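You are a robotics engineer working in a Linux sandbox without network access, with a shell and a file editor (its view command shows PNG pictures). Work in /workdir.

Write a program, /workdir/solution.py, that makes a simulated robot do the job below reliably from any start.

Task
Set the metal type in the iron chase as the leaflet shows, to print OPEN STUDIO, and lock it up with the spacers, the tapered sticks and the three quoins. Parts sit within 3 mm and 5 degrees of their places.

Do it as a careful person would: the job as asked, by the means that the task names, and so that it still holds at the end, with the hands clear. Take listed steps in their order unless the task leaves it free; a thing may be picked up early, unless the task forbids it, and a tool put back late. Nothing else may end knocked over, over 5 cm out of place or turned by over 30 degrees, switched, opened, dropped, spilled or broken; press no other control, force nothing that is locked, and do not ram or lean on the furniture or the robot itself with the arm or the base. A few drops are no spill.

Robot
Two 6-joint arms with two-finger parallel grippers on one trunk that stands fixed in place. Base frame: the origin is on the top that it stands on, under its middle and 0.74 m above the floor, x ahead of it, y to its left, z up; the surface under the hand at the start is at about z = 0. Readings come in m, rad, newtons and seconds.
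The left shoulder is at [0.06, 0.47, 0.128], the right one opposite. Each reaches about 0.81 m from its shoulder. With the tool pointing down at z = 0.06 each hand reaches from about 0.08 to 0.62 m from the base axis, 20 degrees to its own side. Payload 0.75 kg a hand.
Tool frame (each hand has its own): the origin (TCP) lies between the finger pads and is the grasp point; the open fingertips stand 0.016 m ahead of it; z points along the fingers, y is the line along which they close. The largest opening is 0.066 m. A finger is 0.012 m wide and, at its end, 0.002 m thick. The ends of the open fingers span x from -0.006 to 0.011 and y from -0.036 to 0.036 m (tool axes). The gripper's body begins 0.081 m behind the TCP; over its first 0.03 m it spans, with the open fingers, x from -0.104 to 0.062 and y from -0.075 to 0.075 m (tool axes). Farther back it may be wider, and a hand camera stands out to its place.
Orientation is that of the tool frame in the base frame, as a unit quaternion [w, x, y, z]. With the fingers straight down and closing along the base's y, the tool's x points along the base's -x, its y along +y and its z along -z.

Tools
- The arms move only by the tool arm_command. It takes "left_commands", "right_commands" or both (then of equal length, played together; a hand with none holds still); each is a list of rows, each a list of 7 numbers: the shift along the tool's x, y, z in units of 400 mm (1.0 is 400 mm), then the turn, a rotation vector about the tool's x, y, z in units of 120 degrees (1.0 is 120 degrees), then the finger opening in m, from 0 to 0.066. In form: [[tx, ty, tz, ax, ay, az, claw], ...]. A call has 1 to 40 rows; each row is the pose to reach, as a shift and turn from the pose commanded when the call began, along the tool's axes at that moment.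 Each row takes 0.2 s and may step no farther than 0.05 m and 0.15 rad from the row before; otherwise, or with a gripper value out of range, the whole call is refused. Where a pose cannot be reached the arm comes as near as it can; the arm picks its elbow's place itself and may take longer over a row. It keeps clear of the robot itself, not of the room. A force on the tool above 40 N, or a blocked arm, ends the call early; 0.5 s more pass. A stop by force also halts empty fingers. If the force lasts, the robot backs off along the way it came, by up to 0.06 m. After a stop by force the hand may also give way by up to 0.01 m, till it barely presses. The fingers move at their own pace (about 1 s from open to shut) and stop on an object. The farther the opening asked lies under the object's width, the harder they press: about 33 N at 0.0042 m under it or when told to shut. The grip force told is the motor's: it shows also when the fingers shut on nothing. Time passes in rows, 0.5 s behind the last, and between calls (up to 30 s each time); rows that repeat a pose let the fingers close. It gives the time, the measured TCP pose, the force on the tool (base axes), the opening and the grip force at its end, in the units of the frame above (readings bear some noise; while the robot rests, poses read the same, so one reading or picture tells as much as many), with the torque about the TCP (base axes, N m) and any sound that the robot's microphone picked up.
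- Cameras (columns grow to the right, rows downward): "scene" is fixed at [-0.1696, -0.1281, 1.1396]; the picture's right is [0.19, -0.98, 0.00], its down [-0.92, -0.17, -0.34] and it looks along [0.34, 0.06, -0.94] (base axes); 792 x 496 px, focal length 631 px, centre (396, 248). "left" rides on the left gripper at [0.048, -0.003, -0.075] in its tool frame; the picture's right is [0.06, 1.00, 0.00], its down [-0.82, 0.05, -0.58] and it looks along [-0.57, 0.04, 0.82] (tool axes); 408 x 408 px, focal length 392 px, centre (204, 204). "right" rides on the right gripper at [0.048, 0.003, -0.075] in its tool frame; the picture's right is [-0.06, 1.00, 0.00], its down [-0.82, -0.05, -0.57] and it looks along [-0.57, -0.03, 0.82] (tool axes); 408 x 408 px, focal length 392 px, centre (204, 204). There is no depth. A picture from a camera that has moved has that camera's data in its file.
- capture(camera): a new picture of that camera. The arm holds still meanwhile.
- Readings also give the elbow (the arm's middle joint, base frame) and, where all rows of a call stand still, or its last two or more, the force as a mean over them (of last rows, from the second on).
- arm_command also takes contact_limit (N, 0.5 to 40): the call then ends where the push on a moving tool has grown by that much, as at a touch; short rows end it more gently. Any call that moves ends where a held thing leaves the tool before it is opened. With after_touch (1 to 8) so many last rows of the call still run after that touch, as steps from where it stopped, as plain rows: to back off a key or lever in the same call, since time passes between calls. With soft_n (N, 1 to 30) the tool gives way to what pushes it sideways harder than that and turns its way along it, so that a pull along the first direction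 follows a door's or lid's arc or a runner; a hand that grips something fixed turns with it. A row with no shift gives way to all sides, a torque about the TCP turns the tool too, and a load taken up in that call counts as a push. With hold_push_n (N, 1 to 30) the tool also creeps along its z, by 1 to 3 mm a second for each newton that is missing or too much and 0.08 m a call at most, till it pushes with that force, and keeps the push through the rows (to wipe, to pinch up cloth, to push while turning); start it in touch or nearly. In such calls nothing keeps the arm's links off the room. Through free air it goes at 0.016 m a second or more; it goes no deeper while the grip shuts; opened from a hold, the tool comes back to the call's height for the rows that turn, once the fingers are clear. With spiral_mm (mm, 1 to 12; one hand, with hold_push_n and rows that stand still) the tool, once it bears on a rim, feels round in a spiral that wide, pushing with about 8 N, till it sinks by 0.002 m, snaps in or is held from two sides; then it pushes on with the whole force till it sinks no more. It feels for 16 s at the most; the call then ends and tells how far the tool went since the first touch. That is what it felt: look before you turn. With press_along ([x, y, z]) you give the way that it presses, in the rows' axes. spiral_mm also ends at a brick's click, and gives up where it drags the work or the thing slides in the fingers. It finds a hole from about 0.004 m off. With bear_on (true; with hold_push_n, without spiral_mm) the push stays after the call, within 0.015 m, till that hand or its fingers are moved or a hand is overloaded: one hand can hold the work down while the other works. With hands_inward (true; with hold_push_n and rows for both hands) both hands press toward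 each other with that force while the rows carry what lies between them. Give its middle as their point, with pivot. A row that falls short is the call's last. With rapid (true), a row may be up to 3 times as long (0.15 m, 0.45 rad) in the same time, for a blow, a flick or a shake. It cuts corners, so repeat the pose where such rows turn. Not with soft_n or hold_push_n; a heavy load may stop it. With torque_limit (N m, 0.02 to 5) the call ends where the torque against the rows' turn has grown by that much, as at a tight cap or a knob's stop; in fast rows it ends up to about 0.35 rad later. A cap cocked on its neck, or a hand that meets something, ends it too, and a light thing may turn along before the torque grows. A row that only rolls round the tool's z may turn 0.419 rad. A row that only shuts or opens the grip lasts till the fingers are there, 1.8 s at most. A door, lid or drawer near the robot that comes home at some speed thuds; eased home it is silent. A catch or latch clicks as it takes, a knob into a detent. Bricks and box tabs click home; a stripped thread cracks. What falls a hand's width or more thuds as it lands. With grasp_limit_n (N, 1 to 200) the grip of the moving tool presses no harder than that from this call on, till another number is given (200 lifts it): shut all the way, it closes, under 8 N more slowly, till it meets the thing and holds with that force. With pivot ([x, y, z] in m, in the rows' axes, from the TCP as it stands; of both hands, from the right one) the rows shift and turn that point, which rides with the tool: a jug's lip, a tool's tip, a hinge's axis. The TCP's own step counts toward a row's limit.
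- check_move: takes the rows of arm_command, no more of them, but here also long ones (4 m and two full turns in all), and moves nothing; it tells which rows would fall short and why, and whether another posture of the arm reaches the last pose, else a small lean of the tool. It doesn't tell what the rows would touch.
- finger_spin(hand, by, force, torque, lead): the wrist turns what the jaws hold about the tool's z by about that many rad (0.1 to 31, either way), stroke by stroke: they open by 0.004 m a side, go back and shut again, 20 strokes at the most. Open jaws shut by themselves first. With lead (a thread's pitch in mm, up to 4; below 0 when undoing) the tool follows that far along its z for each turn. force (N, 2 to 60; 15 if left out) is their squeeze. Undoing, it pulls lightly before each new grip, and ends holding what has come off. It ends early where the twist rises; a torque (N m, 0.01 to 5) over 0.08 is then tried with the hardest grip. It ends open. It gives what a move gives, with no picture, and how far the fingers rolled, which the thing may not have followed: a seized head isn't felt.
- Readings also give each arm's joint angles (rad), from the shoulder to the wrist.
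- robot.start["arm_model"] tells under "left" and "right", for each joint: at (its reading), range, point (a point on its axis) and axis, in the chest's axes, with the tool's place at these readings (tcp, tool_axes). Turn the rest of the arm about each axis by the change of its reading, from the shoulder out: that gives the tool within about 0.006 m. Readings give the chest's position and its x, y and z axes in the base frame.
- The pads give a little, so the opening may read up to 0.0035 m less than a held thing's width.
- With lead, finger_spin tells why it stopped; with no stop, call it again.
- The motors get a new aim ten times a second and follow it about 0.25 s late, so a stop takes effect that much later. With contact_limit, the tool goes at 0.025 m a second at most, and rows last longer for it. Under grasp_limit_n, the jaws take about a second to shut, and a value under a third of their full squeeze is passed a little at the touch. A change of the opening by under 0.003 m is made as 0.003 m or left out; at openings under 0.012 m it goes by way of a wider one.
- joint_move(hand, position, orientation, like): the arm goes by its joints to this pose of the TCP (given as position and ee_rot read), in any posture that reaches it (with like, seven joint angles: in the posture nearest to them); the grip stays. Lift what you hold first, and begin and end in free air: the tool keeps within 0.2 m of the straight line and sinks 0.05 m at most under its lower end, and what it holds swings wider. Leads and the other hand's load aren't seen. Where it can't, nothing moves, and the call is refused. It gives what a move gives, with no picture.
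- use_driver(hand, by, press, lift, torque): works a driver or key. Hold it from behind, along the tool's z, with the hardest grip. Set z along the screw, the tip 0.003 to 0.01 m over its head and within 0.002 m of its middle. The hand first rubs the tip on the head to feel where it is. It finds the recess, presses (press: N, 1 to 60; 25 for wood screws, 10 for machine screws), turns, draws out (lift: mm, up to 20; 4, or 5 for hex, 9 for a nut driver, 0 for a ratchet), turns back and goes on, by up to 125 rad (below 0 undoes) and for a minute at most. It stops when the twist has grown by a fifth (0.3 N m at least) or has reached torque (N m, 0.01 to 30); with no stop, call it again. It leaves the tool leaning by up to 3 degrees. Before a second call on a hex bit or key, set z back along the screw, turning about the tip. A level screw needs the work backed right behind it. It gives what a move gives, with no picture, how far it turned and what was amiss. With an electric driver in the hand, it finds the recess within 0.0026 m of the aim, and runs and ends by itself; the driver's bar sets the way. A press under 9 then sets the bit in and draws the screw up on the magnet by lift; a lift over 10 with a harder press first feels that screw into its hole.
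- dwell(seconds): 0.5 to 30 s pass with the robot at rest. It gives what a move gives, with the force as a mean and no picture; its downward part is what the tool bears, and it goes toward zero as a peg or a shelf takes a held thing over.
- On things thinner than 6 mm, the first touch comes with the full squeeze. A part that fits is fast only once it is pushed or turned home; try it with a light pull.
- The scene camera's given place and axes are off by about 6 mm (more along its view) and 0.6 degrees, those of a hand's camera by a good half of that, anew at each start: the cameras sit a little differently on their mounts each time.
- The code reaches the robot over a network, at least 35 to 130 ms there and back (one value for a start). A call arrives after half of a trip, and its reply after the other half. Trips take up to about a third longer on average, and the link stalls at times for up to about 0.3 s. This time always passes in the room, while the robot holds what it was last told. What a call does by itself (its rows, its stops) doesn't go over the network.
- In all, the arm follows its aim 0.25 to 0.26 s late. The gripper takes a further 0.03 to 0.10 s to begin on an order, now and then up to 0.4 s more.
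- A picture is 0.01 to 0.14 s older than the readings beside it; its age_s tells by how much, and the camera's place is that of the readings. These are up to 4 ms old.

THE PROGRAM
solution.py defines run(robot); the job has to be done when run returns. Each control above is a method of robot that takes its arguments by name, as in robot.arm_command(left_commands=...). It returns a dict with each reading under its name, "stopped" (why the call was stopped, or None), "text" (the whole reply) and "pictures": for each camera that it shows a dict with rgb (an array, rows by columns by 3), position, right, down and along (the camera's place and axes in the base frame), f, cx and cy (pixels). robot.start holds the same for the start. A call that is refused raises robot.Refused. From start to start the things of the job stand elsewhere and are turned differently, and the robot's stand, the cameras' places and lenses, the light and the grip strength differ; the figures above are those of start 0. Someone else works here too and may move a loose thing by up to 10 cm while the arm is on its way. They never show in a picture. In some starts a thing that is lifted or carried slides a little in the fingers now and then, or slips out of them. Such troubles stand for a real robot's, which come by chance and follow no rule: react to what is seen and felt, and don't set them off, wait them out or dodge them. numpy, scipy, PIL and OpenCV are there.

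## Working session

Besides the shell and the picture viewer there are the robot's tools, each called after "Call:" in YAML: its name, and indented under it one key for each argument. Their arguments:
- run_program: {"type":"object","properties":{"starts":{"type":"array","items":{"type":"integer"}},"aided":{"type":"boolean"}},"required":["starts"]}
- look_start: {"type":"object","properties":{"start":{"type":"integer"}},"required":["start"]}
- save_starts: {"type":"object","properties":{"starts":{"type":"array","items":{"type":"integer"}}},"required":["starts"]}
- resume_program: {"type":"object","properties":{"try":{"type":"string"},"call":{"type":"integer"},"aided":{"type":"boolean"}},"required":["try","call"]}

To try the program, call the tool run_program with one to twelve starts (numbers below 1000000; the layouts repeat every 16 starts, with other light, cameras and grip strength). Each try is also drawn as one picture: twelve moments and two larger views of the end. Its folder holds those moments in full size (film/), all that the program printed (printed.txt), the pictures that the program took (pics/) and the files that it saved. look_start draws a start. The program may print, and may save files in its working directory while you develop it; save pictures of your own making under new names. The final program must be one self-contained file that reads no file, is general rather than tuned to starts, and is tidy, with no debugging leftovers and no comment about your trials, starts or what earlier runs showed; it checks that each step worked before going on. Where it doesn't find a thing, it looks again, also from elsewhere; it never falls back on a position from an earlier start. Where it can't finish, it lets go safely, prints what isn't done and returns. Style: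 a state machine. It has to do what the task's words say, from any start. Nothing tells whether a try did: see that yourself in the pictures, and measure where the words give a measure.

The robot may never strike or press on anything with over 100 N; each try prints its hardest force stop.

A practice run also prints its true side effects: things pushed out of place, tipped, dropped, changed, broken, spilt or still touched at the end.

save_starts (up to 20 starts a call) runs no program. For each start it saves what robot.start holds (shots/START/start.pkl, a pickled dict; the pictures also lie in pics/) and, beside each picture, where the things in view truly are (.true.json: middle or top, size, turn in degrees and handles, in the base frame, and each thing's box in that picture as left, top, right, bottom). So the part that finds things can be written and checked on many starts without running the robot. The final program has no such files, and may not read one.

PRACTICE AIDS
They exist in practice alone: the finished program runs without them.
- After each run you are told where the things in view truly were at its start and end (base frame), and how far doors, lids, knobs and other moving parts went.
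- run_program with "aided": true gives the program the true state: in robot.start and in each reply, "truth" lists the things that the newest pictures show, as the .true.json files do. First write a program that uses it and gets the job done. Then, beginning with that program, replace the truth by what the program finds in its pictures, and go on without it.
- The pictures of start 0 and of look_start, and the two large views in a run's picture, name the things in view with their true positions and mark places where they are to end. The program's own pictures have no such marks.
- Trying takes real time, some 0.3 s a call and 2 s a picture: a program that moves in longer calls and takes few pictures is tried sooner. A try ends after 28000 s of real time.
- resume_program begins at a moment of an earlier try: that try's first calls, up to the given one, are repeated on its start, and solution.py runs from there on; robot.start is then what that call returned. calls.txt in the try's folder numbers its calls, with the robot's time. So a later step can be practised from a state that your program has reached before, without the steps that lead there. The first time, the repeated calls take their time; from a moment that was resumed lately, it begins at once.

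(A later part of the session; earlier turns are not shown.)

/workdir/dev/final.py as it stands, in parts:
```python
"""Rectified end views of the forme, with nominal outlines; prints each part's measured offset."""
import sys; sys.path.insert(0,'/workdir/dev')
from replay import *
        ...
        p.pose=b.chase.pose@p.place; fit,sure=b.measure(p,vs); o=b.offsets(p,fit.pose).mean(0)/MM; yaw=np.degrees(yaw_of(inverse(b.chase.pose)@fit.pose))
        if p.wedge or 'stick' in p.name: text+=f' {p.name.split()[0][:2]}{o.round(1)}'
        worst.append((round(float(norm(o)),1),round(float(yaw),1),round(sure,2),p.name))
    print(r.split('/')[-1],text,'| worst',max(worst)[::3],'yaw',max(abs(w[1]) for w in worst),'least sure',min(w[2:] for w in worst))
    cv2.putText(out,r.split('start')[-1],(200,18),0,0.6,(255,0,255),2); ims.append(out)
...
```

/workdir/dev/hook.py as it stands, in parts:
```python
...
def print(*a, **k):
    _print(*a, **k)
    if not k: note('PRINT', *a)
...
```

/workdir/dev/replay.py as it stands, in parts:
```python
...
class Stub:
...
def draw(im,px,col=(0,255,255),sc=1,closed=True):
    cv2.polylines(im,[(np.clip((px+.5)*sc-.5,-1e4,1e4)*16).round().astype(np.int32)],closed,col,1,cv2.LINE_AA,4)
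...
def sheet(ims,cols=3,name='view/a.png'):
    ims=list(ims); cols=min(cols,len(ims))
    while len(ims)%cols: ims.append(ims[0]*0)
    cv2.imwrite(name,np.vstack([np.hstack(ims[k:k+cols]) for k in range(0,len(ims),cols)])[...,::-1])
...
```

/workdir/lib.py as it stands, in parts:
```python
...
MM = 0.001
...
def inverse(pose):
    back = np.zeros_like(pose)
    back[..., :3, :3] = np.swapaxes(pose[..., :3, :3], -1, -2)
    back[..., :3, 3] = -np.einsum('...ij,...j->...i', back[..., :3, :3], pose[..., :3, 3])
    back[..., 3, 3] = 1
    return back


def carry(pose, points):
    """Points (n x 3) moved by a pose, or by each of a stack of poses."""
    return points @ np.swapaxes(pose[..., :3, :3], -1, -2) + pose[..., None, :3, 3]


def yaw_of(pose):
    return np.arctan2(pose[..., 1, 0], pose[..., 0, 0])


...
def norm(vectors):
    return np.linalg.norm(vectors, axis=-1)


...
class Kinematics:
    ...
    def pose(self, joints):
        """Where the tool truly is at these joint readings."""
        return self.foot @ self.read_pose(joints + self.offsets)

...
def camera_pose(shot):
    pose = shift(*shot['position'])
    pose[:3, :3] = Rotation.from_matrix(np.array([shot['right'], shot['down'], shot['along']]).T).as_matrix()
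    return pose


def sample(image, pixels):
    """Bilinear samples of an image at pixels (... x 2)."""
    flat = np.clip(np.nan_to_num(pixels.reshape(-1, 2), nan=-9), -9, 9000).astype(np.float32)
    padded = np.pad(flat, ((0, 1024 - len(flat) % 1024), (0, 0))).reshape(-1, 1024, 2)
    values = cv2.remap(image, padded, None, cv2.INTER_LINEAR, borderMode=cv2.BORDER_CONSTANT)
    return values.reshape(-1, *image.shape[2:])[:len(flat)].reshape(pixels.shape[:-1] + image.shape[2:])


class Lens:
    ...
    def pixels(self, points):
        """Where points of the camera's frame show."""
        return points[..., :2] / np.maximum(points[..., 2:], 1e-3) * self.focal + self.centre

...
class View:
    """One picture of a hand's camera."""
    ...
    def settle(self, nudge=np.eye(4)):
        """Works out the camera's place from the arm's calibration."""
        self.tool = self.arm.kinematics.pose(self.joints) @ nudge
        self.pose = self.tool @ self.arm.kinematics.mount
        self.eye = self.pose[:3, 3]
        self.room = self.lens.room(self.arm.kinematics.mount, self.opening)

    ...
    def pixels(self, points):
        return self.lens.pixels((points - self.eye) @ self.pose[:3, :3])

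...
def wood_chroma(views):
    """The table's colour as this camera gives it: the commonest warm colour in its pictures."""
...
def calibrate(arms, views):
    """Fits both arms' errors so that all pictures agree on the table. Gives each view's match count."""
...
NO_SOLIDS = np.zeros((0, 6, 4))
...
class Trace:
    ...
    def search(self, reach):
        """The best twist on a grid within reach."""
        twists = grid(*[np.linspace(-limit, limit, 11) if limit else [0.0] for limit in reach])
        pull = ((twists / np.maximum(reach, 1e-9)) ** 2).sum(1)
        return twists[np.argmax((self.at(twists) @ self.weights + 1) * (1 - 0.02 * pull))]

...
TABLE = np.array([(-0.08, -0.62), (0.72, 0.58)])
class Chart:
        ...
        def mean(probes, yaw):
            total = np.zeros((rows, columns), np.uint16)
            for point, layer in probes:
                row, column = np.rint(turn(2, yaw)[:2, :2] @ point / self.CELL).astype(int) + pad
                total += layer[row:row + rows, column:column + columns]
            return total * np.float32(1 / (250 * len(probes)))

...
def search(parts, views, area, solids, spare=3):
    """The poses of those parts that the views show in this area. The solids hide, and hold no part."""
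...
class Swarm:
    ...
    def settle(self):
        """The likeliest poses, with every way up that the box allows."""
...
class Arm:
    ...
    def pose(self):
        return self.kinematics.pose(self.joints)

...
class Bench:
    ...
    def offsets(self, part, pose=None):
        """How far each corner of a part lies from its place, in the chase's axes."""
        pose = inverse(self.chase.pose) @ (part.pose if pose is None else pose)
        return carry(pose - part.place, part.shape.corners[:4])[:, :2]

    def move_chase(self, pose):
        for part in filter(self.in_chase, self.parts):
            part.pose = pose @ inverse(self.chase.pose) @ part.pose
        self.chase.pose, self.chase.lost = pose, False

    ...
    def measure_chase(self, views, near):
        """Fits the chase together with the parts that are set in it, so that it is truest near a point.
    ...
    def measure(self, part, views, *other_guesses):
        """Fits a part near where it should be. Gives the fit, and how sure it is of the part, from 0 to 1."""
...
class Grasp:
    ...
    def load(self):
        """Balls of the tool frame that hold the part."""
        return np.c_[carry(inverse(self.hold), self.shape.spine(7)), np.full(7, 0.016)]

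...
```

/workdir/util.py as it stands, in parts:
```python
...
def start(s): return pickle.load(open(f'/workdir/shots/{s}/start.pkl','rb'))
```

```bash
cd /workdir; cat dev/replay.py; ls runs/041_start112/pics | sort -n | head -8;  ls runs/041_start112/pics | sort -n | tail -14; cat runs/041_start112/pics/996_right.json; head -12 runs/041_start112/calls.txt
```

```text
"""Rebuild arms and views from a recorded run."""
import sys,pickle,re
sys.path.insert(0,'/workdir')
import lib
lib.note=lambda *a:None
from lib import *
np.set_printoptions(precision=3, suppress=True, linewidth=200)
class Stub:
    class Refused(Exception): pass
Bench.allows=lambda b,arm,tool,o: b.room.body_clearance(tool)>0.02
def load(path):
    d=pickle.load(open(path+'/rec.pkl','rb')); rec=d['rec']
    r=Stub(); r.start=rec[0][2]
    arms={h:Arm(r,h) for h in ('left','right')}; views=[]
    for n,(name,kw,rep) in enumerate(rec[1:],1):
        if isinstance(rep,tuple): continue
        if name=='capture':
            if kw['camera'] in arms:
                v=View(arms[kw['camera']],rep['pictures'][kw['camera']]); v.n=n; views.append(v)
        elif 'left_position' in rep:
            for a in arms.values(): a.take(rep)
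    return list(arms.values()),views,d
def mosaic(views,z,cell=0.001,x=(-0.1,0.72),y=(-0.62,0.6)):
    X,Y=np.meshgrid(np.arange(x[1],x[0],-cell),np.arange(y[1],y[0],-cell),indexing='ij')
    P=np.stack([X,Y,np.full_like(X,z)],-1); out=np.zeros(X.shape+(3,),np.uint8); best=np.zeros(X.shape)
    for v in views:
        px=v.pixels(P); s=v.eye-P; q=(s[...,2]/norm(s))**6/norm(s)*(sample(v.room,px)>10)
        m=q>best; out[m]=sample(v.rgb,px)[m]; best[m]=q[m]
    return out
def loadcal(path):
    arms,views,d=load(path); e,tools,wood,n=pickle.load(open(path+'/cal.pkl','rb'))
    for a,x,w in zip(arms,e,wood): a.kinematics.adopt(x); a.wood=w
    for v,t,k in zip(views,tools,n): v.settle(inverse(v.arm.kinematics.pose(v.joints))@t); v.matches=k
    return arms,views,d
def draw(im,px,col=(0,255,255),sc=1,closed=True):
    cv2.polylines(im,[(np.clip((px+.5)*sc-.5,-1e4,1e4)*16).round().astype(np.int32)],closed,col,1,cv2.LINE_AA,4)
def big(rgb,sc,gamma=1): return cv2.resize((255*(rgb/255.)**gamma).astype(np.uint8),None,fx=sc,fy=sc,interpolation=cv2.INTER_CUBIC)
def benchat(path,call=None):
    """A Bench as it stood at a snapshot, with all views (calibrated)."""
    arms,views,d=load(path)
    for a,e,w in zip(arms,d['errors'],d['wood']): a.kinematics.adopt(e); a.wood=w; a.lose_aim()
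    for v in views: v.settle()
    b=Bench(arms[0].robot); b.arms=arms; b.room.set_leaflet(d['leaflet'])
    snap=d['snaps'][max(k for k in d['snaps'] if k<=(call or 1e9))]
    for k,(p,pose) in enumerate(zip([b.chase]+b.parts,snap['poses'] if call else d['poses'])):
        p.lost=snap['lost'][k] if 'lost' in snap else pose is None
        if pose is not None: p.pose=pose
    b.set_parts=[b.parts[k] for k in snap['done']]
    return b,views,d
def overlay(b,views,name='view/a.png',z=0.016,cell=0.001,x=(-0.1,0.72),y=(-0.62,0.6)):
    im=mosaic(views,z,cell,x,y)
    for p in [b.chase]+b.parts:
        if not p.lost:
            P=carry(p.pose,at_height(p.shape.outline,0)); draw(im,np.c_[(y[1]-P[:,1])/cell,(x[1]-P[:,0])/cell])
    cv2.imwrite(name,im[...,::-1])
def drawwire(im,v,shape,pose,col=(0,255,0),sc=1):
    pieces=shape.wire.pieces(carry(inverse(pose),v.eye[None])[0])
    ok=~hidden(carry(pose,pieces.mean(1)),v.eye,shape.wire.solids@inverse(pose))
    for e in pieces[ok]: draw(im,v.pixels(carry(pose,e)),col,sc,False)
def sheet(ims,cols=3,name='view/a.png'):
    ims=list(ims); cols=min(cols,len(ims))
    while len(ims)%cols: ims.append(ims[0]*0)
    cv2.imwrite(name,np.vstack([np.hstack(ims[k:k+cols]) for k in range(0,len(ims),cols)])[...,::-1])
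def crop(im,centre,half):
    x,y=np.round(centre).astype(int); return np.pad(im,((half*4,half*4),(half*4,half*4),(0,0)))[np.clip(y,0,len(im))+3*half:np.clip(y,0,len(im))+5*half,np.clip(x,0,len(im))+3*half:np.clip(x,0,len(im))+5*half].copy()
000_left.json
000_left.png
000_right.json
000_right.png
000_scene.json
000_scene.png
006_left.json
006_left.png
1004_right.json
1004_right.png
1006_right.json
1006_right.png
1010_left.json
1010_left.png
1012_left.json
1012_left.png
1014_left.json
1014_left.png
1018_right.json
1018_right.png
1020_right.json
1020_right.png
{"position": [0.2003, -0.086, 0.1743], "right": [-0.9831, 0.1791, -0.0368], "down": [0.1307, 0.8293, 0.5432], "along": [0.1278, 0.5293, -0.8387], "f": 391.5, "cx": 204.0, "cy": 204.0, "age_s": 0.044}1 0.9 s joint_move
2 4.3 s arm_command
3 5.2 s joint_move
4 7.4 s arm_command
5 7.5 s capture
6 10.4 s arm_command
7 10.5 s capture
8 13.2 s arm_command
9 13.3 s capture
10 17.8 s arm_command
11 17.9 s capture
12 21.0 s arm_command
```

```bash
cd /workdir; cat src/*.py > lib.py; cat > dev/final2.py <<'EOF'
"""As final.py, but from a try's saved pictures alone."""
import sys,json,glob,os; sys.path.insert(0,'/workdir/dev')
from replay import *
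ims=[]; cell=0.0005
for r in sys.argv[1:]:
    n=r.rstrip('/').split('start')[-1]
    rob=Stub(); rob.start=pickle.load(open(f'shots/{n}/start.pkl','rb'))
    b=Bench(rob); arms={a.hand:a for a in b.arms}
    fs=sorted([f for f in glob.glob(r+'/pics/*.json') if not os.path.basename(f).startswith('000')],key=lambda f:int(os.path.basename(f).split('_')[0]))
    def view(f):
        s=json.load(open(f)); s['rgb']=cv2.imread(f[:-5]+'.png')[...,::-1].copy(); a=arms[f[:-5].split('_')[-1]]
        a.read=camera_pose(s)@inverse(a.kinematics.given_mount); a.width=0.066
        return View(a,s)
    first=[view(f) for f in fs[:28]]; vs=[view(f) for f in fs[-6:]]
    for a in b.arms: a.wood=wood_chroma([v for v in first if v.arm is a])
    calibrate(b.arms,first)
    for v in vs: v.settle()
    b.move_chase(search([b.chase],first,TABLE,NO_SOLIDS,6)[b.chase])
    b.set_parts=b.parts[:15]
    for p in b.parts: p.pose=b.chase.pose@p.place; p.lost=False
    b.measure_chase(vs,b.chase.pose[:3,3]+(0,0,0.02))
    X,Y=np.meshgrid(np.arange(-0.095,0.095,cell),np.arange(-0.123,0.123,cell),indexing='ij')
    P=carry(b.chase.pose,np.stack([X,Y,np.full_like(X,0.027)],-1).reshape(-1,3)).reshape(X.shape+(3,))
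    out=np.zeros(X.shape+(3,),np.uint8); best=np.zeros(X.shape)
    for v in vs:
        px=v.pixels(P); s=v.eye-P; q=(s[...,2]/norm(s))**6/norm(s)*(sample(v.room,px)>10)
        m=q>best; out[m]=sample(v.rgb,px)[m]; best[m]=q[m]
    worst=[]; text=''; b.set_parts=[]
    for p in b.parts:
        Q=carry(p.place,p.shape.corners[:4])
        if p.wedge: draw(out,np.c_[(Q[:,1]+0.123)/cell,(Q[:,0]+0.095)/cell],(255,255,0))
        p.pose=b.chase.pose@p.place; fit,sure=b.measure(p,vs); o=b.offsets(p,fit.pose).mean(0)/MM; yaw=np.degrees(yaw_of(inverse(b.chase.pose)@fit.pose))
        if p.wedge or 'stick' in p.name: text+=f' {p.name.split()[0][:2]}{o.round(1)}'
        worst.append((round(float(norm(o)),1),round(float(yaw),1),round(sure,2),p.name))
    print(r.split('/')[-1],text,'| worst',max(worst)[::3],'yaw',max(abs(w[1]) for w in worst),'least sure',min(w[2:] for w in worst),flush=True)
    cv2.putText(out,n,(200,18),0,0.6,(255,0,255),2); ims.append(out)
sheet(ims,3)
EOF
python3 dev/final2.py runs/041_start11[2-9]
```

```text
041_start112  sh[0.1 0. ] lo[-0.1  0.1] gr[-1.7 -0.5] re[-0.7 -1.9] bl[-0.4 -1.4] | worst (2.0, 'red quoin') yaw 0.7 least sure (0.68, 'I block')
041_start113  sh[-0.4  0.1] lo[-0.3  0.2] gr[-1.6 -0.4] re[-0.3 -0.8] bl[-0.4 -0.9] | worst (1.7, 'green quoin') yaw 0.4 least sure (0.68, 'I block')
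041_start114  sh[-0.4  0.3] lo[-0.4  0.1] gr[-1.8 -0.2] re[-0.2 -1.4] bl[-0.1 -1.3] | worst (1.8, 'green quoin') yaw 0.6 least sure (0.67, 'P block')
041_start115  sh[-0.2  0.4] lo[-0.3 -0.1] gr[-1.2  0.1] re[-0.2 -1.8] bl[-0.2 -1.3] | worst (1.8, 'red quoin') yaw 0.6 least sure (0.6, 'I block')
041_start116  sh[-0.1  0.2] lo[-0.2  0.5] gr[-0.9 -0.1] re[-0. -1.] bl[-0.2 -1. ] | worst (1.6, 'long spacer') yaw 0.6 least sure (0.72, 'P block')
041_start117  sh[-0.2  0.4] lo[-0.2  0.1] gr[-1.9 -0.1] re[-0.2 -0.8] bl[-0.2 -1.5] | worst (1.9, 'green quoin') yaw 0.6 least sure (0.7, 'I block')
041_start118  sh[-0.  -0.1] lo[-0.2 -0.3] gr[-1.3 -0.4] re[-0.1 -0.8] bl[-0.2 -1.8] | worst (1.8, 'blue quoin') yaw 0.4 least sure (0.61, 'I block')
041_start119  sh[-0.2  0.2] lo[-0.1  0.1] gr[-1.  -0.2] re[-0.2 -1. ] bl[-0.3 -1.2] | worst (1.6, 'thin strip') yaw 0.4 least sure (0.72, 'I block')
```

View /workdir/view/a.png

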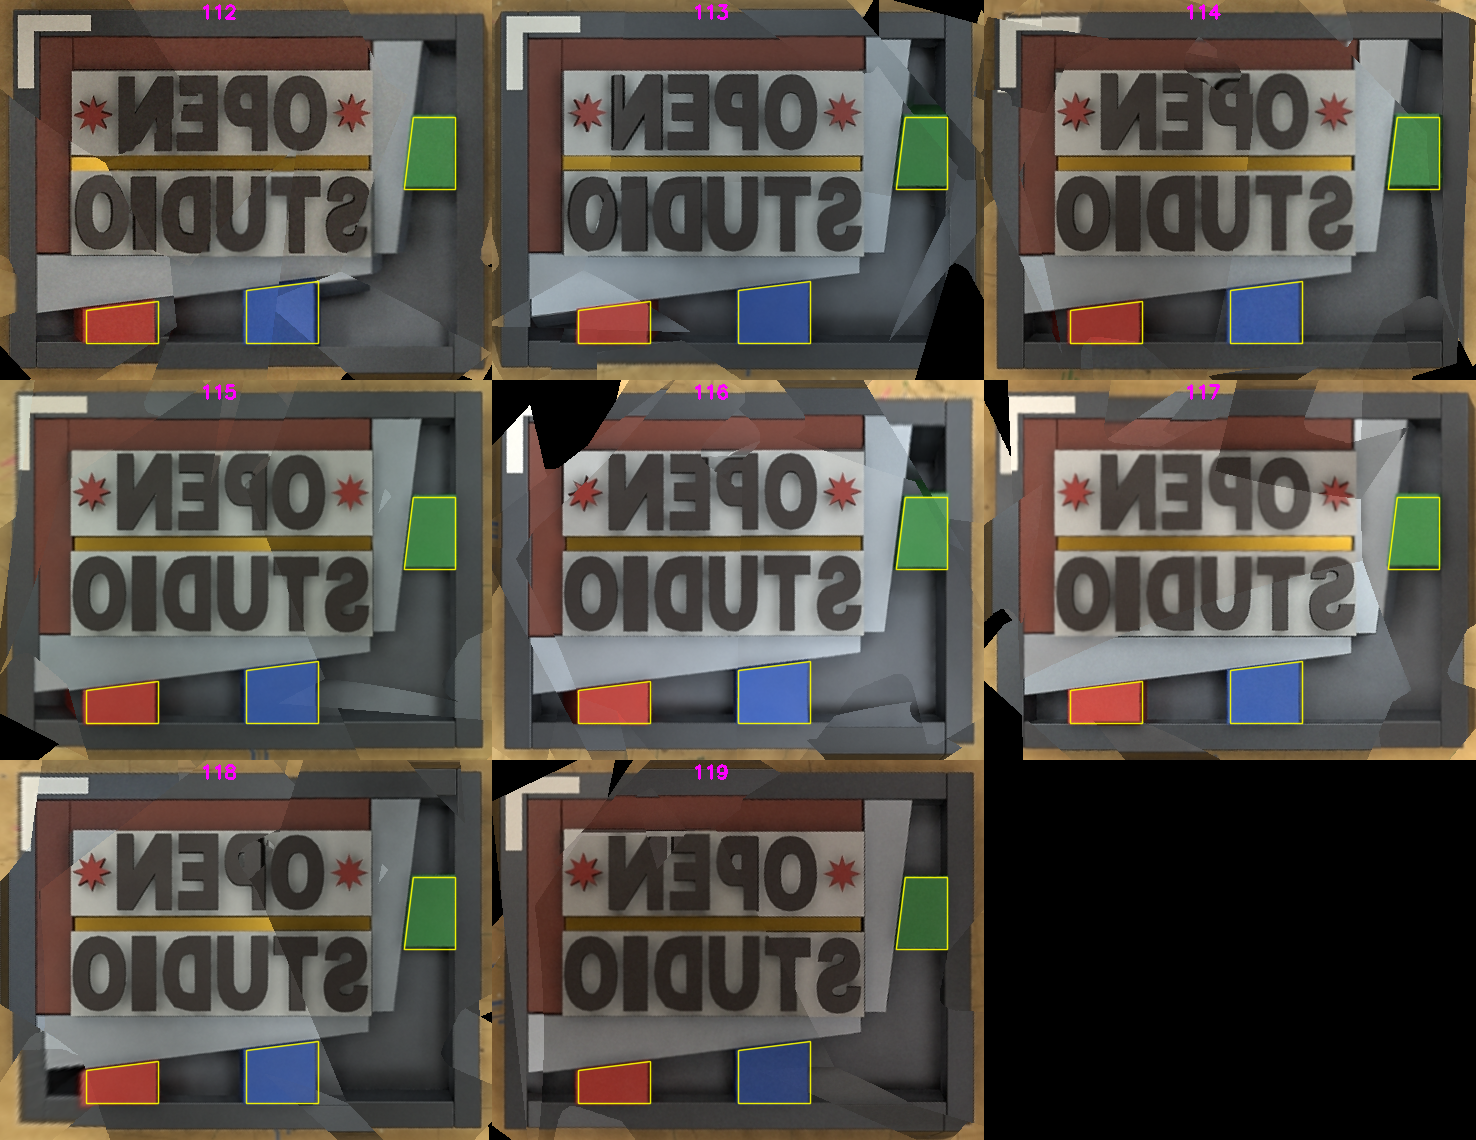

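Call:
run_program:
  starts: [120,121,122,123,124,125,126,127]
  aided: false

```text
start 120: the program ran to its end; ended at 1613 s after 946 calls; force stops 0; side effects: none; picture: runs/043_start120/film.png
truly, at the start (base frame, m): iron chase middle [0.293, -0.05, 0.012], turned -89.0 degrees; short spacer bar middle [0.11, -0.085, 0.008], turned 37.0 degrees; long spacer bar middle [0.423, -0.37, 0.008], turned 133.0 degrees; star block middle [0.488, 0.346, 0.012], turned 56.0 degrees; letter n block middle [0.252, 0.282, 0.012], turned -160.0 degrees; letter e block middle [0.173, 0.363, 0.012], turned -39.0 degrees; letter p block middle [0.304, 0.211, 0.012], turned -139.0 degrees; letter o block middle [0.131, 0.117, 0.012], turned -85.0 degrees; star block middle [0.375, 0.113, 0.012], turned -24.0 degrees; letter o block middle [0.24, 0.134, 0.012], turned 18.0 degrees; letter i block middle [0.413, 0.193, 0.012], turned 162.0 degrees; letter d block middle [0.429, -0.044, 0.012], turned 180.0 degrees; letter u block middle [0.536, 0.173, 0.012], turned -123.0 degrees; letter t block middle [0.049, 0.204, 0.012], turned 1.0 degrees; letter s block middle [0.472, 0.162, 0.012], turned 154.0 degrees; thin spacer strip middle [0.214, -0.24, 0.008], turned 163.0 degrees
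truly, at the end (base frame, m): iron chase middle [0.293, -0.05, 0.012], turned -89.0 degrees; short spacer bar middle [0.314, 0.046, 0.016], turned 91.0 degrees; long spacer bar middle [0.361, -0.036, 0.016], turned -89.0 degrees; star block middle [0.332, -0.101, 0.02], turned 91.0 degrees; letter n block middle [0.33, 0.001, 0.02], turned -89.0 degrees; letter e block middle [0.331, -0.025, 0.02], turned -89.0 degrees; letter p block middle [0.331, -0.049, 0.02], turned -89.0 degrees; letter o block middle [0.28, 0.023, 0.02], turned 91.0 degrees; star block middle [0.33, 0.027, 0.02], turned 91.0 degrees; letter o block middle [0.332, -0.076, 0.02], turned 91.0 degrees; letter i block middle [0.28, 0.001, 0.02], turned -89.0 degrees; letter d block middle [0.281, -0.02, 0.02], turned -89.0 degrees; letter u block middle [0.281, -0.048, 0.02], turned -89.0 degrees; letter t block middle [0.282, -0.075, 0.02], turned -89.0 degrees; letter s block middle [0.282, -0.1, 0.02], turned -89.0 degrees; thin spacer strip middle [0.306, -0.037, 0.016], turned -89.0 degrees
Trouble: the right hand was stopped as it rose: stopped in row 5 (right hand): the held thing left the tool; the commanded pose is now the measured one.
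Trouble: the right hand was stopped as it rose: stopped in row 5 (right hand): the held thing left the tool; the commanded pose is now the measured one.
The forme is set and locked up.

start 121: the program ran to its end; ended at 1252 s after 778 calls; force stops 0; side effects: none; picture: runs/043_start121/film.png
truly, at the start (base frame, m): iron chase middle [0.232, -0.071, 0.012], turned -5.0 degrees; short spacer bar middle [0.396, -0.362, 0.008], turned 178.0 degrees; long spacer bar middle [0.09, -0.269, 0.008], turned 96.0 degrees; star block middle [0.391, 0.178, 0.012], turned -146.0 degrees; letter n block middle [0.142, 0.093, 0.012], turned -158.0 degrees; letter e block middle [0.305, 0.292, 0.012], turned -50.0 degrees; letter p block middle [0.438, 0.341, 0.012], turned -92.0 degrees; letter o block middle [0.223, 0.383, 0.012], turned 98.0 degrees; letter o block middle [0.279, 0.225, 0.012], turned 88.0 degrees; letter i block middle [0.456, 0.11, 0.012], turned 40.0 degrees; letter d block middle [0.225, 0.121, 0.012], turned 134.0 degrees; letter u block middle [0.333, 0.396, 0.012], turned 60.0 degrees; letter t block middle [0.32, 0.147, 0.012], turned -50.0 degrees; letter s block middle [0.457, 0.224, 0.012], turned -107.0 degrees; thin spacer strip middle [0.203, -0.243, 0.008], turned -143.0 degrees; long tapered stick middle [0.233, -0.412, 0.008], turned 168.0 degrees
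truly, at the end (base frame, m): iron chase middle [0.232, -0.071, 0.012], turned -5.0 degrees; short spacer bar middle [0.138, -0.04, 0.016], turned -5.0 degrees; long spacer bar middle [0.225, -0.002, 0.016], turned 175.0 degrees; star block middle [0.159, -0.025, 0.02], turned -5.0 degrees; letter n block middle [0.185, -0.028, 0.02], turned 175.0 degrees; letter e block middle [0.211, -0.03, 0.02], turned -5.0 degrees; letter p block middle [0.235, -0.032, 0.02], turned -5.0 degrees; letter o block middle [0.158, -0.075, 0.02], turned -5.0 degrees; star block middle [0.287, -0.037, 0.02], turned 175.0 degrees; letter o block middle [0.261, -0.035, 0.02], turned 175.0 degrees; letter i block middle [0.18, -0.077, 0.02], turned -5.0 degrees; letter d block middle [0.201, -0.079, 0.02], turned -5.0 degrees; letter u block middle [0.228, -0.082, 0.02], turned -5.0 degrees; letter t block middle [0.255, -0.085, 0.02], turned -5.0 degrees; letter s block middle [0.28, -0.087, 0.02], turned -5.0 degrees; thin spacer strip middle [0.22, -0.056, 0.016], turned -5.0 degrees
Trouble: the long spacer is not where it was.
The forme is set and locked up.

start 122: the program ran to its end; ended at 1259 s after 767 calls; force stops 0; side effects: none; picture: runs/043_start122/film.png
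truly, at the start (base frame, m): iron chase middle [0.285, -0.02, 0.012], turned -90.0 degrees; short spacer bar middle [0.406, -0.193, 0.008], turned 86.0 degrees; long spacer bar middle [0.427, -0.054, 0.008], turned 95.0 degrees; star block middle [0.143, 0.122, 0.012], turned 54.0 degrees; letter n block middle [0.45, 0.131, 0.012], turned -88.0 degrees; letter e block middle [0.076, 0.239, 0.012], turned 47.0 degrees; letter p block middle [0.18, 0.346, 0.012], turned 41.0 degrees; letter o block middle [0.087, -0.024, 0.012], turned 102.0 degrees; star block middle [0.303, 0.375, 0.012], turned -120.0 degrees; letter o block middle [0.307, 0.437, 0.012], turned 96.0 degrees; letter i block middle [0.369, 0.172, 0.012], turned -125.0 degrees; letter d block middle [0.589, 0.283, 0.012], turned -103.0 degrees; letter u block middle [0.038, 0.32, 0.012], turned -8.0 degrees; letter t block middle [0.215, 0.164, 0.012], turned -175.0 degrees; letter s block middle [0.37, 0.253, 0.012], turned 134.0 degrees; thin spacer strip middle [0.061, -0.132, 0.008], turned -142.0 degrees
truly, at the end (base frame, m): iron chase middle [0.285, -0.02, 0.012], turned -90.0 degrees; short spacer bar middle [0.307, 0.076, 0.016], turned 90.0 degrees; long spacer bar middle [0.353, -0.007, 0.016], turned -90.0 degrees; star block middle [0.324, -0.072, 0.02], turned 90.0 degrees; letter n block middle [0.323, 0.031, 0.02], turned 90.0 degrees; letter e block middle [0.323, 0.004, 0.02], turned -90.0 degrees; letter p block middle [0.324, -0.019, 0.02], turned -90.0 degrees; letter o block middle [0.324, -0.046, 0.02], turned -90.0 degrees; star block middle [0.323, 0.057, 0.02], turned 90.0 degrees; letter o block middle [0.273, 0.053, 0.02], turned -90.0 degrees; letter i block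 middle [0.273, 0.031, 0.02], turned -90.0 degrees; letter d block middle [0.273, 0.01, 0.02], turned -90.0 degrees; letter u block middle [0.273, -0.017, 0.02], turned -90.0 degrees; letter t block middle [0.273, -0.044, 0.02], turned -90.0 degrees; letter s block middle [0.273, -0.07, 0.02], turned -90.0 degrees; thin spacer strip middle [0.298, -0.007, 0.016], turned -90.0 degrees
Trouble: the star block is not where it was.
The forme is set and locked up.

start 123: the program ran to its end; ended at 1314 s after 789 calls; force stops 0; side effects: none; picture: runs/043_start123/film.png
truly, at the start (base frame, m): iron chase middle [0.203, -0.047, 0.012], turned 67.0 degrees; short spacer bar middle [0.241, -0.409, 0.008], turned -141.0 degrees; long spacer bar middle [0.502, -0.375, 0.008], turned 72.0 degrees; star block middle [0.083, 0.136, 0.012], turned 2.0 degrees; letter n block middle [0.38, 0.396, 0.012], turned -30.0 degrees; letter e block middle [0.251, 0.303, 0.012], turned 125.0 degrees; letter p block middle [0.387, 0.157, 0.012], turned 46.0 degrees; letter o block middle [0.304, 0.152, 0.012], turned -176.0 degrees; star block middle [0.044, 0.297, 0.012], turned 64.0 degrees; letter o block middle [0.142, 0.167, 0.012], turned -168.0 degrees; letter i block middle [0.223, 0.156, 0.012], turned -54.0 degrees; letter d block middle [0.464, 0.126, 0.012], turned 159.0 degrees; letter u block middle [0.361, 0.227, 0.012], turned 54.0 degrees; letter t block middle [0.401, 0.091, 0.012], turned 136.0 degrees; letter s block middle [0.159, 0.323, 0.012], turned -157.0 degrees; thin spacer strip middle [0.179, -0.278, 0.008], turned -123.0 degrees
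truly, at the end (base frame, m): iron chase middle [0.203, -0.047, 0.012], turned 67.0 degrees; short spacer bar middle [0.145, -0.127, 0.016], turned 67.0 degrees; long spacer bar middle [0.135, -0.033, 0.016], turned -113.0 degrees; star block middle [0.137, -0.103, 0.02], turned -113.0 degrees; letter n block middle [0.147, -0.079, 0.02], turned 67.0 degrees; letter e block middle [0.158, -0.055, 0.02], turned 67.0 degrees; letter p block middle [0.167, -0.033, 0.02], turned 67.0 degrees; letter o block middle [0.185, -0.119, 0.02], turned 67.0 degrees; star block middle [0.187, 0.015, 0.02], turned -113.0 degrees; letter o block middle [0.178, -0.008, 0.02], turned 67.0 degrees; letter i block middle [0.193, -0.099, 0.02], turned 67.0 degrees; letter d block middle [0.202, -0.08, 0.02], turned 67.0 degrees; letter u block middle [0.212, -0.054, 0.02], turned 67.0 degrees; letter t block middle [0.223, -0.029, 0.02], turned 67.0 degrees; letter s block middle [0.233, -0.006, 0.02], turned 67.0 degrees; thin spacer strip middle [0.185, -0.054, 0.016], turned -113.0 degrees
Trouble: the right hand was stopped as it rose: stopped in row 5 (right hand): the held thing left the tool; the commanded pose is now the measured one.
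Trouble: the red quoin is not where it was.
The forme is set and locked up.

start 124: the program ran to its end; ended at 1456 s after 864 calls; force stops 0; side effects: none; picture: runs/043_start124/film.png
truly, at the start (base frame, m): iron chase middle [0.284, -0.003, 0.012], turned -90.0 degrees; short spacer bar middle [0.365, -0.207, 0.008], turned -94.0 degrees; long spacer bar middle [0.093, -0.18, 0.008], turned -162.0 degrees; star block middle [0.419, 0.365, 0.012], turned 10.0 degrees; letter n block middle [0.076, 0.106, 0.012], turned -118.0 degrees; letter e block middle [0.282, 0.172, 0.012], turned -134.0 degrees; letter p block middle [0.363, 0.231, 0.012], turned -64.0 degrees; letter o block middle [0.193, 0.174, 0.012], turned -35.0 degrees; star block middle [0.482, 0.248, 0.012], turned 49.0 degrees; letter o block middle [0.276, 0.292, 0.012], turned -146.0 degrees; letter i block middle [0.203, 0.328, 0.012], turned -37.0 degrees; letter d block middle [0.417, 0.041, 0.012], turned 45.0 degrees; letter u block middle [0.155, -0.07, 0.012], turned -88.0 degrees; letter t block middle [0.436, 0.169, 0.012], turned 55.0 degrees; thin spacer strip middle [0.232, -0.264, 0.008], turned 6.0 degrees; long tapered stick middle [0.25, -0.329, 0.008], turned -4.0 degrees
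truly, at the end (base frame, m): iron chase middle [0.284, -0.003, 0.012], turned -90.0 degrees; short spacer bar middle [0.306, 0.093, 0.016], turned -90.0 degrees; long spacer bar middle [0.352, 0.01, 0.016], turned -90.0 degrees; star block middle [0.323, -0.055, 0.02], turned -90.0 degrees; letter n block middle [0.323, 0.048, 0.02], turned -90.0 degrees; letter e block middle [0.323, 0.021, 0.02], turned -90.0 degrees; letter p block middle [0.323, -0.002, 0.02], turned -90.0 degrees; letter o block middle [0.273, 0.07, 0.02], turned 90.0 degrees; star block middle [0.323, 0.074, 0.02], turned 90.0 degrees; letter o block middle [0.323, -0.029, 0.02], turned -90.0 degrees; letter i block middle [0.273, 0.048, 0.02], turned 90.0 degrees; letter d block middle [0.273, 0.027, 0.02], turned -90.0 degrees; letter u block middle [0.273, -0.001, 0.02], turned -90.0 degrees; letter t block middle [0.273, -0.028, 0.02], turned -90.0 degrees; letter s block middle [0.273, -0.053, 0.02], turned -90.0 degrees; thin spacer strip middle [0.298, 0.01, 0.016], turned 90.0 degrees
The forme is set and locked up.

start 125: the program ran to its end; ended at 1380 s after 825 calls; force stops 0; side effects: none; picture: runs/043_start125/film.png
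truly, at the start (base frame, m): iron chase middle [0.279, -0.025, 0.012], turned -90.0 degrees; short spacer bar middle [0.432, -0.219, 0.008], turned 88.0 degrees; long spacer bar middle [0.232, -0.227, 0.008], turned 20.0 degrees; star block middle [0.153, 0.111, 0.012], turned -18.0 degrees; letter n block middle [0.315, 0.159, 0.012], turned 117.0 degrees; letter e block middle [0.466, 0.072, 0.012], turned 78.0 degrees; letter p block middle [0.494, 0.21, 0.012], turned 94.0 degrees; letter o block middle [0.123, -0.01, 0.012], turned -68.0 degrees; star block middle [0.164, 0.176, 0.012], turned 166.0 degrees; letter o block middle [0.037, 0.289, 0.012], turned -107.0 degrees; letter i block middle [0.382, 0.443, 0.012], turned 136.0 degrees; letter d block middle [0.406, -0.04, 0.012], turned -91.0 degrees; letter u block middle [0.248, 0.278, 0.012], turned -130.0 degrees; letter t block middle [0.244, 0.196, 0.012], turned 170.0 degrees; letter s block middle [0.316, 0.425, 0.012], turned 102.0 degrees; thin spacer strip middle [0.263, -0.283, 0.008], turned -2.0 degrees
truly, at the end (base frame, m): iron chase middle [0.279, -0.025, 0.012], turned -90.0 degrees; short spacer bar middle [0.302, 0.071, 0.016], turned 90.0 degrees; long spacer bar middle [0.347, -0.012, 0.016], turned 90.0 degrees; star block middle [0.317, -0.077, 0.02], turned 90.0 degrees; letter n block middle [0.318, 0.026, 0.02], turned 90.0 degrees; letter e block middle [0.318, -0.001, 0.02], turned -90.0 degrees; letter p block middle [0.318, -0.025, 0.02], turned -90.0 degrees; letter o block middle [0.317, -0.051, 0.02], turned 90.0 degrees; star block middle [0.318, 0.052, 0.02], turned -90.0 degrees; letter o block middle [0.268, 0.048, 0.02], turned -90.0 degrees; letter i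 block middle [0.268, 0.026, 0.02], turned -90.0 degrees; letter d block middle [0.268, 0.005, 0.02], turned -90.0 degrees; letter u block middle [0.268, -0.022, 0.02], turned -90.0 degrees; letter t block middle [0.267, -0.049, 0.02], turned -90.0 degrees; letter s block middle [0.267, -0.075, 0.02], turned -90.0 degrees; thin spacer strip middle [0.293, -0.012, 0.016], turned 90.0 degrees
Trouble: the O block is not where it was.
The forme is set and locked up.

start 126: the program ran to its end; ended at 1349 s after 822 calls; force stops 0; side effects: none; picture: runs/043_start126/film.png
truly, at the start (base frame, m): iron chase middle [0.285, -0.07, 0.012], turned -90.0 degrees; short spacer bar middle [0.072, -0.13, 0.008], turned -58.0 degrees; long spacer bar middle [0.323, -0.266, 0.008], turned -159.0 degrees; star block middle [0.141, 0.328, 0.012], turned -148.0 degrees; letter n block middle [0.306, 0.412, 0.012], turned -129.0 degrees; letter e block middle [0.447, -0.071, 0.012], turned 69.0 degrees; letter p block middle [0.113, 0.03, 0.012], turned 7.0 degrees; letter o block middle [0.057, 0.333, 0.012], turned 13.0 degrees; star block middle [0.391, 0.218, 0.012], turned 97.0 degrees; letter o block middle [0.303, 0.308, 0.012], turned -128.0 degrees; letter i block middle [0.386, 0.126, 0.012], turned -114.0 degrees; letter d block middle [0.208, 0.247, 0.012], turned 60.0 degrees; letter u block middle [0.403, 0.304, 0.012], turned -31.0 degrees; letter t block middle [0.42, 0.08, 0.012], turned 95.0 degrees; letter s block middle [0.098, 0.128, 0.012], turned -19.0 degrees; thin spacer strip middle [0.537, -0.395, 0.008], turned -70.0 degrees
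truly, at the end (base frame, m): iron chase middle [0.285, -0.07, 0.012], turned -90.0 degrees; short spacer bar middle [0.307, 0.026, 0.016], turned 90.0 degrees; long spacer bar middle [0.353, -0.057, 0.016], turned -90.0 degrees; star block middle [0.324, -0.122, 0.02], turned -90.0 degrees; letter n block middle [0.324, -0.019, 0.02], turned -90.0 degrees; letter e block middle [0.324, -0.046, 0.02], turned -90.0 degrees; letter p block middle [0.324, -0.07, 0.02], turned -90.0 degrees; letter o block middle [0.324, -0.096, 0.02], turned 90.0 degrees; star block middle [0.324, 0.007, 0.02], turned -90.0 degrees; letter o block middle [0.273, 0.003, 0.02], turned -90.0 degrees; letter i block middle [0.273, -0.019, 0.02], turned -90.0 degrees; letter d block middle [0.273, -0.04, 0.02], turned -90.0 degrees; letter u block middle [0.274, -0.068, 0.02], turned -90.0 degrees; letter t block middle [0.274, -0.095, 0.02], turned -90.0 degrees; letter s block middle [0.273, -0.12, 0.02], turned -90.0 degrees; thin spacer strip middle [0.299, -0.057, 0.016], turned 90.0 degrees
The forme is set and locked up.

start 127: the program ran to its end; ended at 1341 s after 811 calls; force stops 0; side effects: none; picture: runs/043_start127/film.png
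truly, at the start (base frame, m): iron chase middle [0.286, -0.012, 0.012], turned -91.0 degrees; short spacer bar middle [0.447, -0.05, 0.008], turned -180.0 degrees; long spacer bar middle [0.136, -0.248, 0.008], turned 7.0 degrees; star block middle [0.318, 0.227, 0.012], turned -18.0 degrees; letter n block middle [0.299, 0.302, 0.012], turned 133.0 degrees; letter e block middle [0.416, 0.359, 0.012], turned -72.0 degrees; letter p block middle [0.2, 0.149, 0.012], turned 112.0 degrees; letter o block middle [0.42, 0.097, 0.012], turned 86.0 degrees; star block middle [0.039, 0.084, 0.012], turned 83.0 degrees; letter o block middle [0.235, 0.22, 0.012], turned 77.0 degrees; letter i block middle [0.106, 0.303, 0.012], turned -95.0 degrees; letter d block middle [0.101, 0.027, 0.012], turned 124.0 degrees; letter u block middle [0.348, 0.382, 0.012], turned 165.0 degrees; letter t block middle [0.177, 0.29, 0.012], turned -24.0 degrees; letter s block middle [0.39, 0.3, 0.012], turned -125.0 degrees; thin spacer strip middle [0.349, -0.227, 0.008], turned -95.0 degrees
truly, at the end (base frame, m): iron chase middle [0.286, -0.012, 0.012], turned -91.0 degrees; short spacer bar middle [0.309, 0.084, 0.016], turned -91.0 degrees; long spacer bar middle [0.354, 0.0, 0.016], turned 89.0 degrees; star block middle [0.324, -0.064, 0.02], turned -91.0 degrees; letter n block middle [0.325, 0.039, 0.02], turned 89.0 degrees; letter e block middle [0.325, 0.012, 0.02], turned -91.0 degrees; letter p block middle [0.324, -0.012, 0.02], turned -91.0 degrees; letter o block middle [0.275, 0.061, 0.02], turned 89.0 degrees; star block middle [0.325, 0.064, 0.02], turned -91.0 degrees; letter o block middle [0.324, -0.038, 0.02], turned -91.0 degrees; letter i block middle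 [0.275, 0.039, 0.02], turned -91.0 degrees; letter d block middle [0.275, 0.018, 0.02], turned -91.0 degrees; letter u block middle [0.274, -0.009, 0.02], turned -91.0 degrees; letter t block middle [0.274, -0.036, 0.02], turned -91.0 degrees; letter s block middle [0.274, -0.062, 0.02], turned -91.0 degrees; thin spacer strip middle [0.299, 0.0, 0.016], turned -91.0 degrees
Trouble: the left hand was stopped as it rose: stopped in row 5 (left hand): the held thing left the tool; the commanded pose is now the measured one.
Trouble: the O block is not where it was.
The forme is set and locked up.
```

Call:
save_starts:
  starts: [120,121,122,123,124,125,126,127]

```text
shots/120: start.pkl, pics/000_scene.true.json, pics/000_right.true.json, pics/000_left.true.json
shots/121: start.pkl, pics/000_scene.true.json, pics/000_right.true.json, pics/000_left.true.json
shots/122: start.pkl, pics/000_scene.true.json, pics/000_right.true.json, pics/000_left.true.json
shots/123: start.pkl, pics/000_scene.true.json, pics/000_right.true.json, pics/000_left.true.json
shots/124: start.pkl, pics/000_scene.true.json, pics/000_right.true.json, pics/000_left.true.json
shots/125: start.pkl, pics/000_scene.true.json, pics/000_right.true.json, pics/000_left.true.json
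shots/126: start.pkl, pics/000_scene.true.json, pics/000_right.true.json, pics/000_left.true.json
shots/127: start.pkl, pics/000_scene.true.json, pics/000_right.true.json, pics/000_left.true.json
```

```bash
cd /workdir; python3 dev/final2.py runs/043_start12[0-7]; python3 - <<'EOF'
import cv2,glob,numpy as np
ims=[]
for r in sorted(glob.glob('/workdir/runs/04[13]_start1*')):
    f=sorted(glob.glob(r+'/film/*.png'))[-1]; im=cv2.resize(cv2.imread(f),(396,248),interpolation=cv2.INTER_AREA)
    cv2.putText(im,r[-3:],(5,240),0,0.6,(255,0,255),2); ims.append(im)
cv2.imwrite('/workdir/view/b.png',np.vstack([np.hstack(ims[k:k+4]) for k in range(0,16,4)]))
EOF
```

```text
043_start120  sh[-0.3  0.2] lo[-0.3 -0.1] gr[-1.3 -0.3] re[-0.4 -1. ] bl[-0.4 -0.7] | worst (1.5, 'long spacer') yaw 0.3 least sure (0.67, 'I block')
043_start121  sh[-0.2  0.2] lo[-0.   0.4] gr[-1.  -0.2] re[-0.2 -1.6] bl[-0.2 -0.9] | worst (1.6, 'red quoin') yaw 0.7 least sure (0.75, 'I block')
043_start122  sh[-0.2  0.2] lo[-0.3  0.1] gr[-0.9 -0.4] re[-0.4 -0.6] bl[-0.3 -1. ] | worst (1.4, 'long spacer') yaw 0.4 least sure (0.71, 'I block')
043_start123  sh[0.6 0.3] lo[-0.2  0.4] gr[-0.1 -0.1] re[-0.2 -0.4] bl[ 0.  -1.5] | worst (1.5, 'blue quoin') yaw 0.9 least sure (0.68, 'I block')
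043_start124  sh[-0.2  0.1] lo[-0.2 -0.1] gr[-1.7 -0.2] re[-0.3 -0.6] bl[-0.3 -1.9] | worst (1.9, 'blue quoin') yaw 0.9 least sure (0.71, 'I block')
043_start125  sh[-0.   0.2] lo[-0.3  0.3] gr[-1.8 -0.1] re[-0.2 -2.1] bl[-0.2 -1.7] | worst (2.1, 'red quoin') yaw 0.4 least sure (0.69, 'I block')
043_start126  sh[-0.3  0.2] lo[-0.3 -0.1] gr[-1.4 -0.3] re[-0.4 -0.6] bl[-0.2 -1.1] | worst (1.4, 'long spacer') yaw 0.3 least sure (0.68, 'I block')
043_start127  sh[-0.   0.1] lo[-0.3  0.1] gr[-0.9 -0.3] re[-0.2 -0.9] bl[-0.3 -0.8] | worst (1.3, 'long spacer') yaw 0.3 least sure (0.61, 'I block')
```

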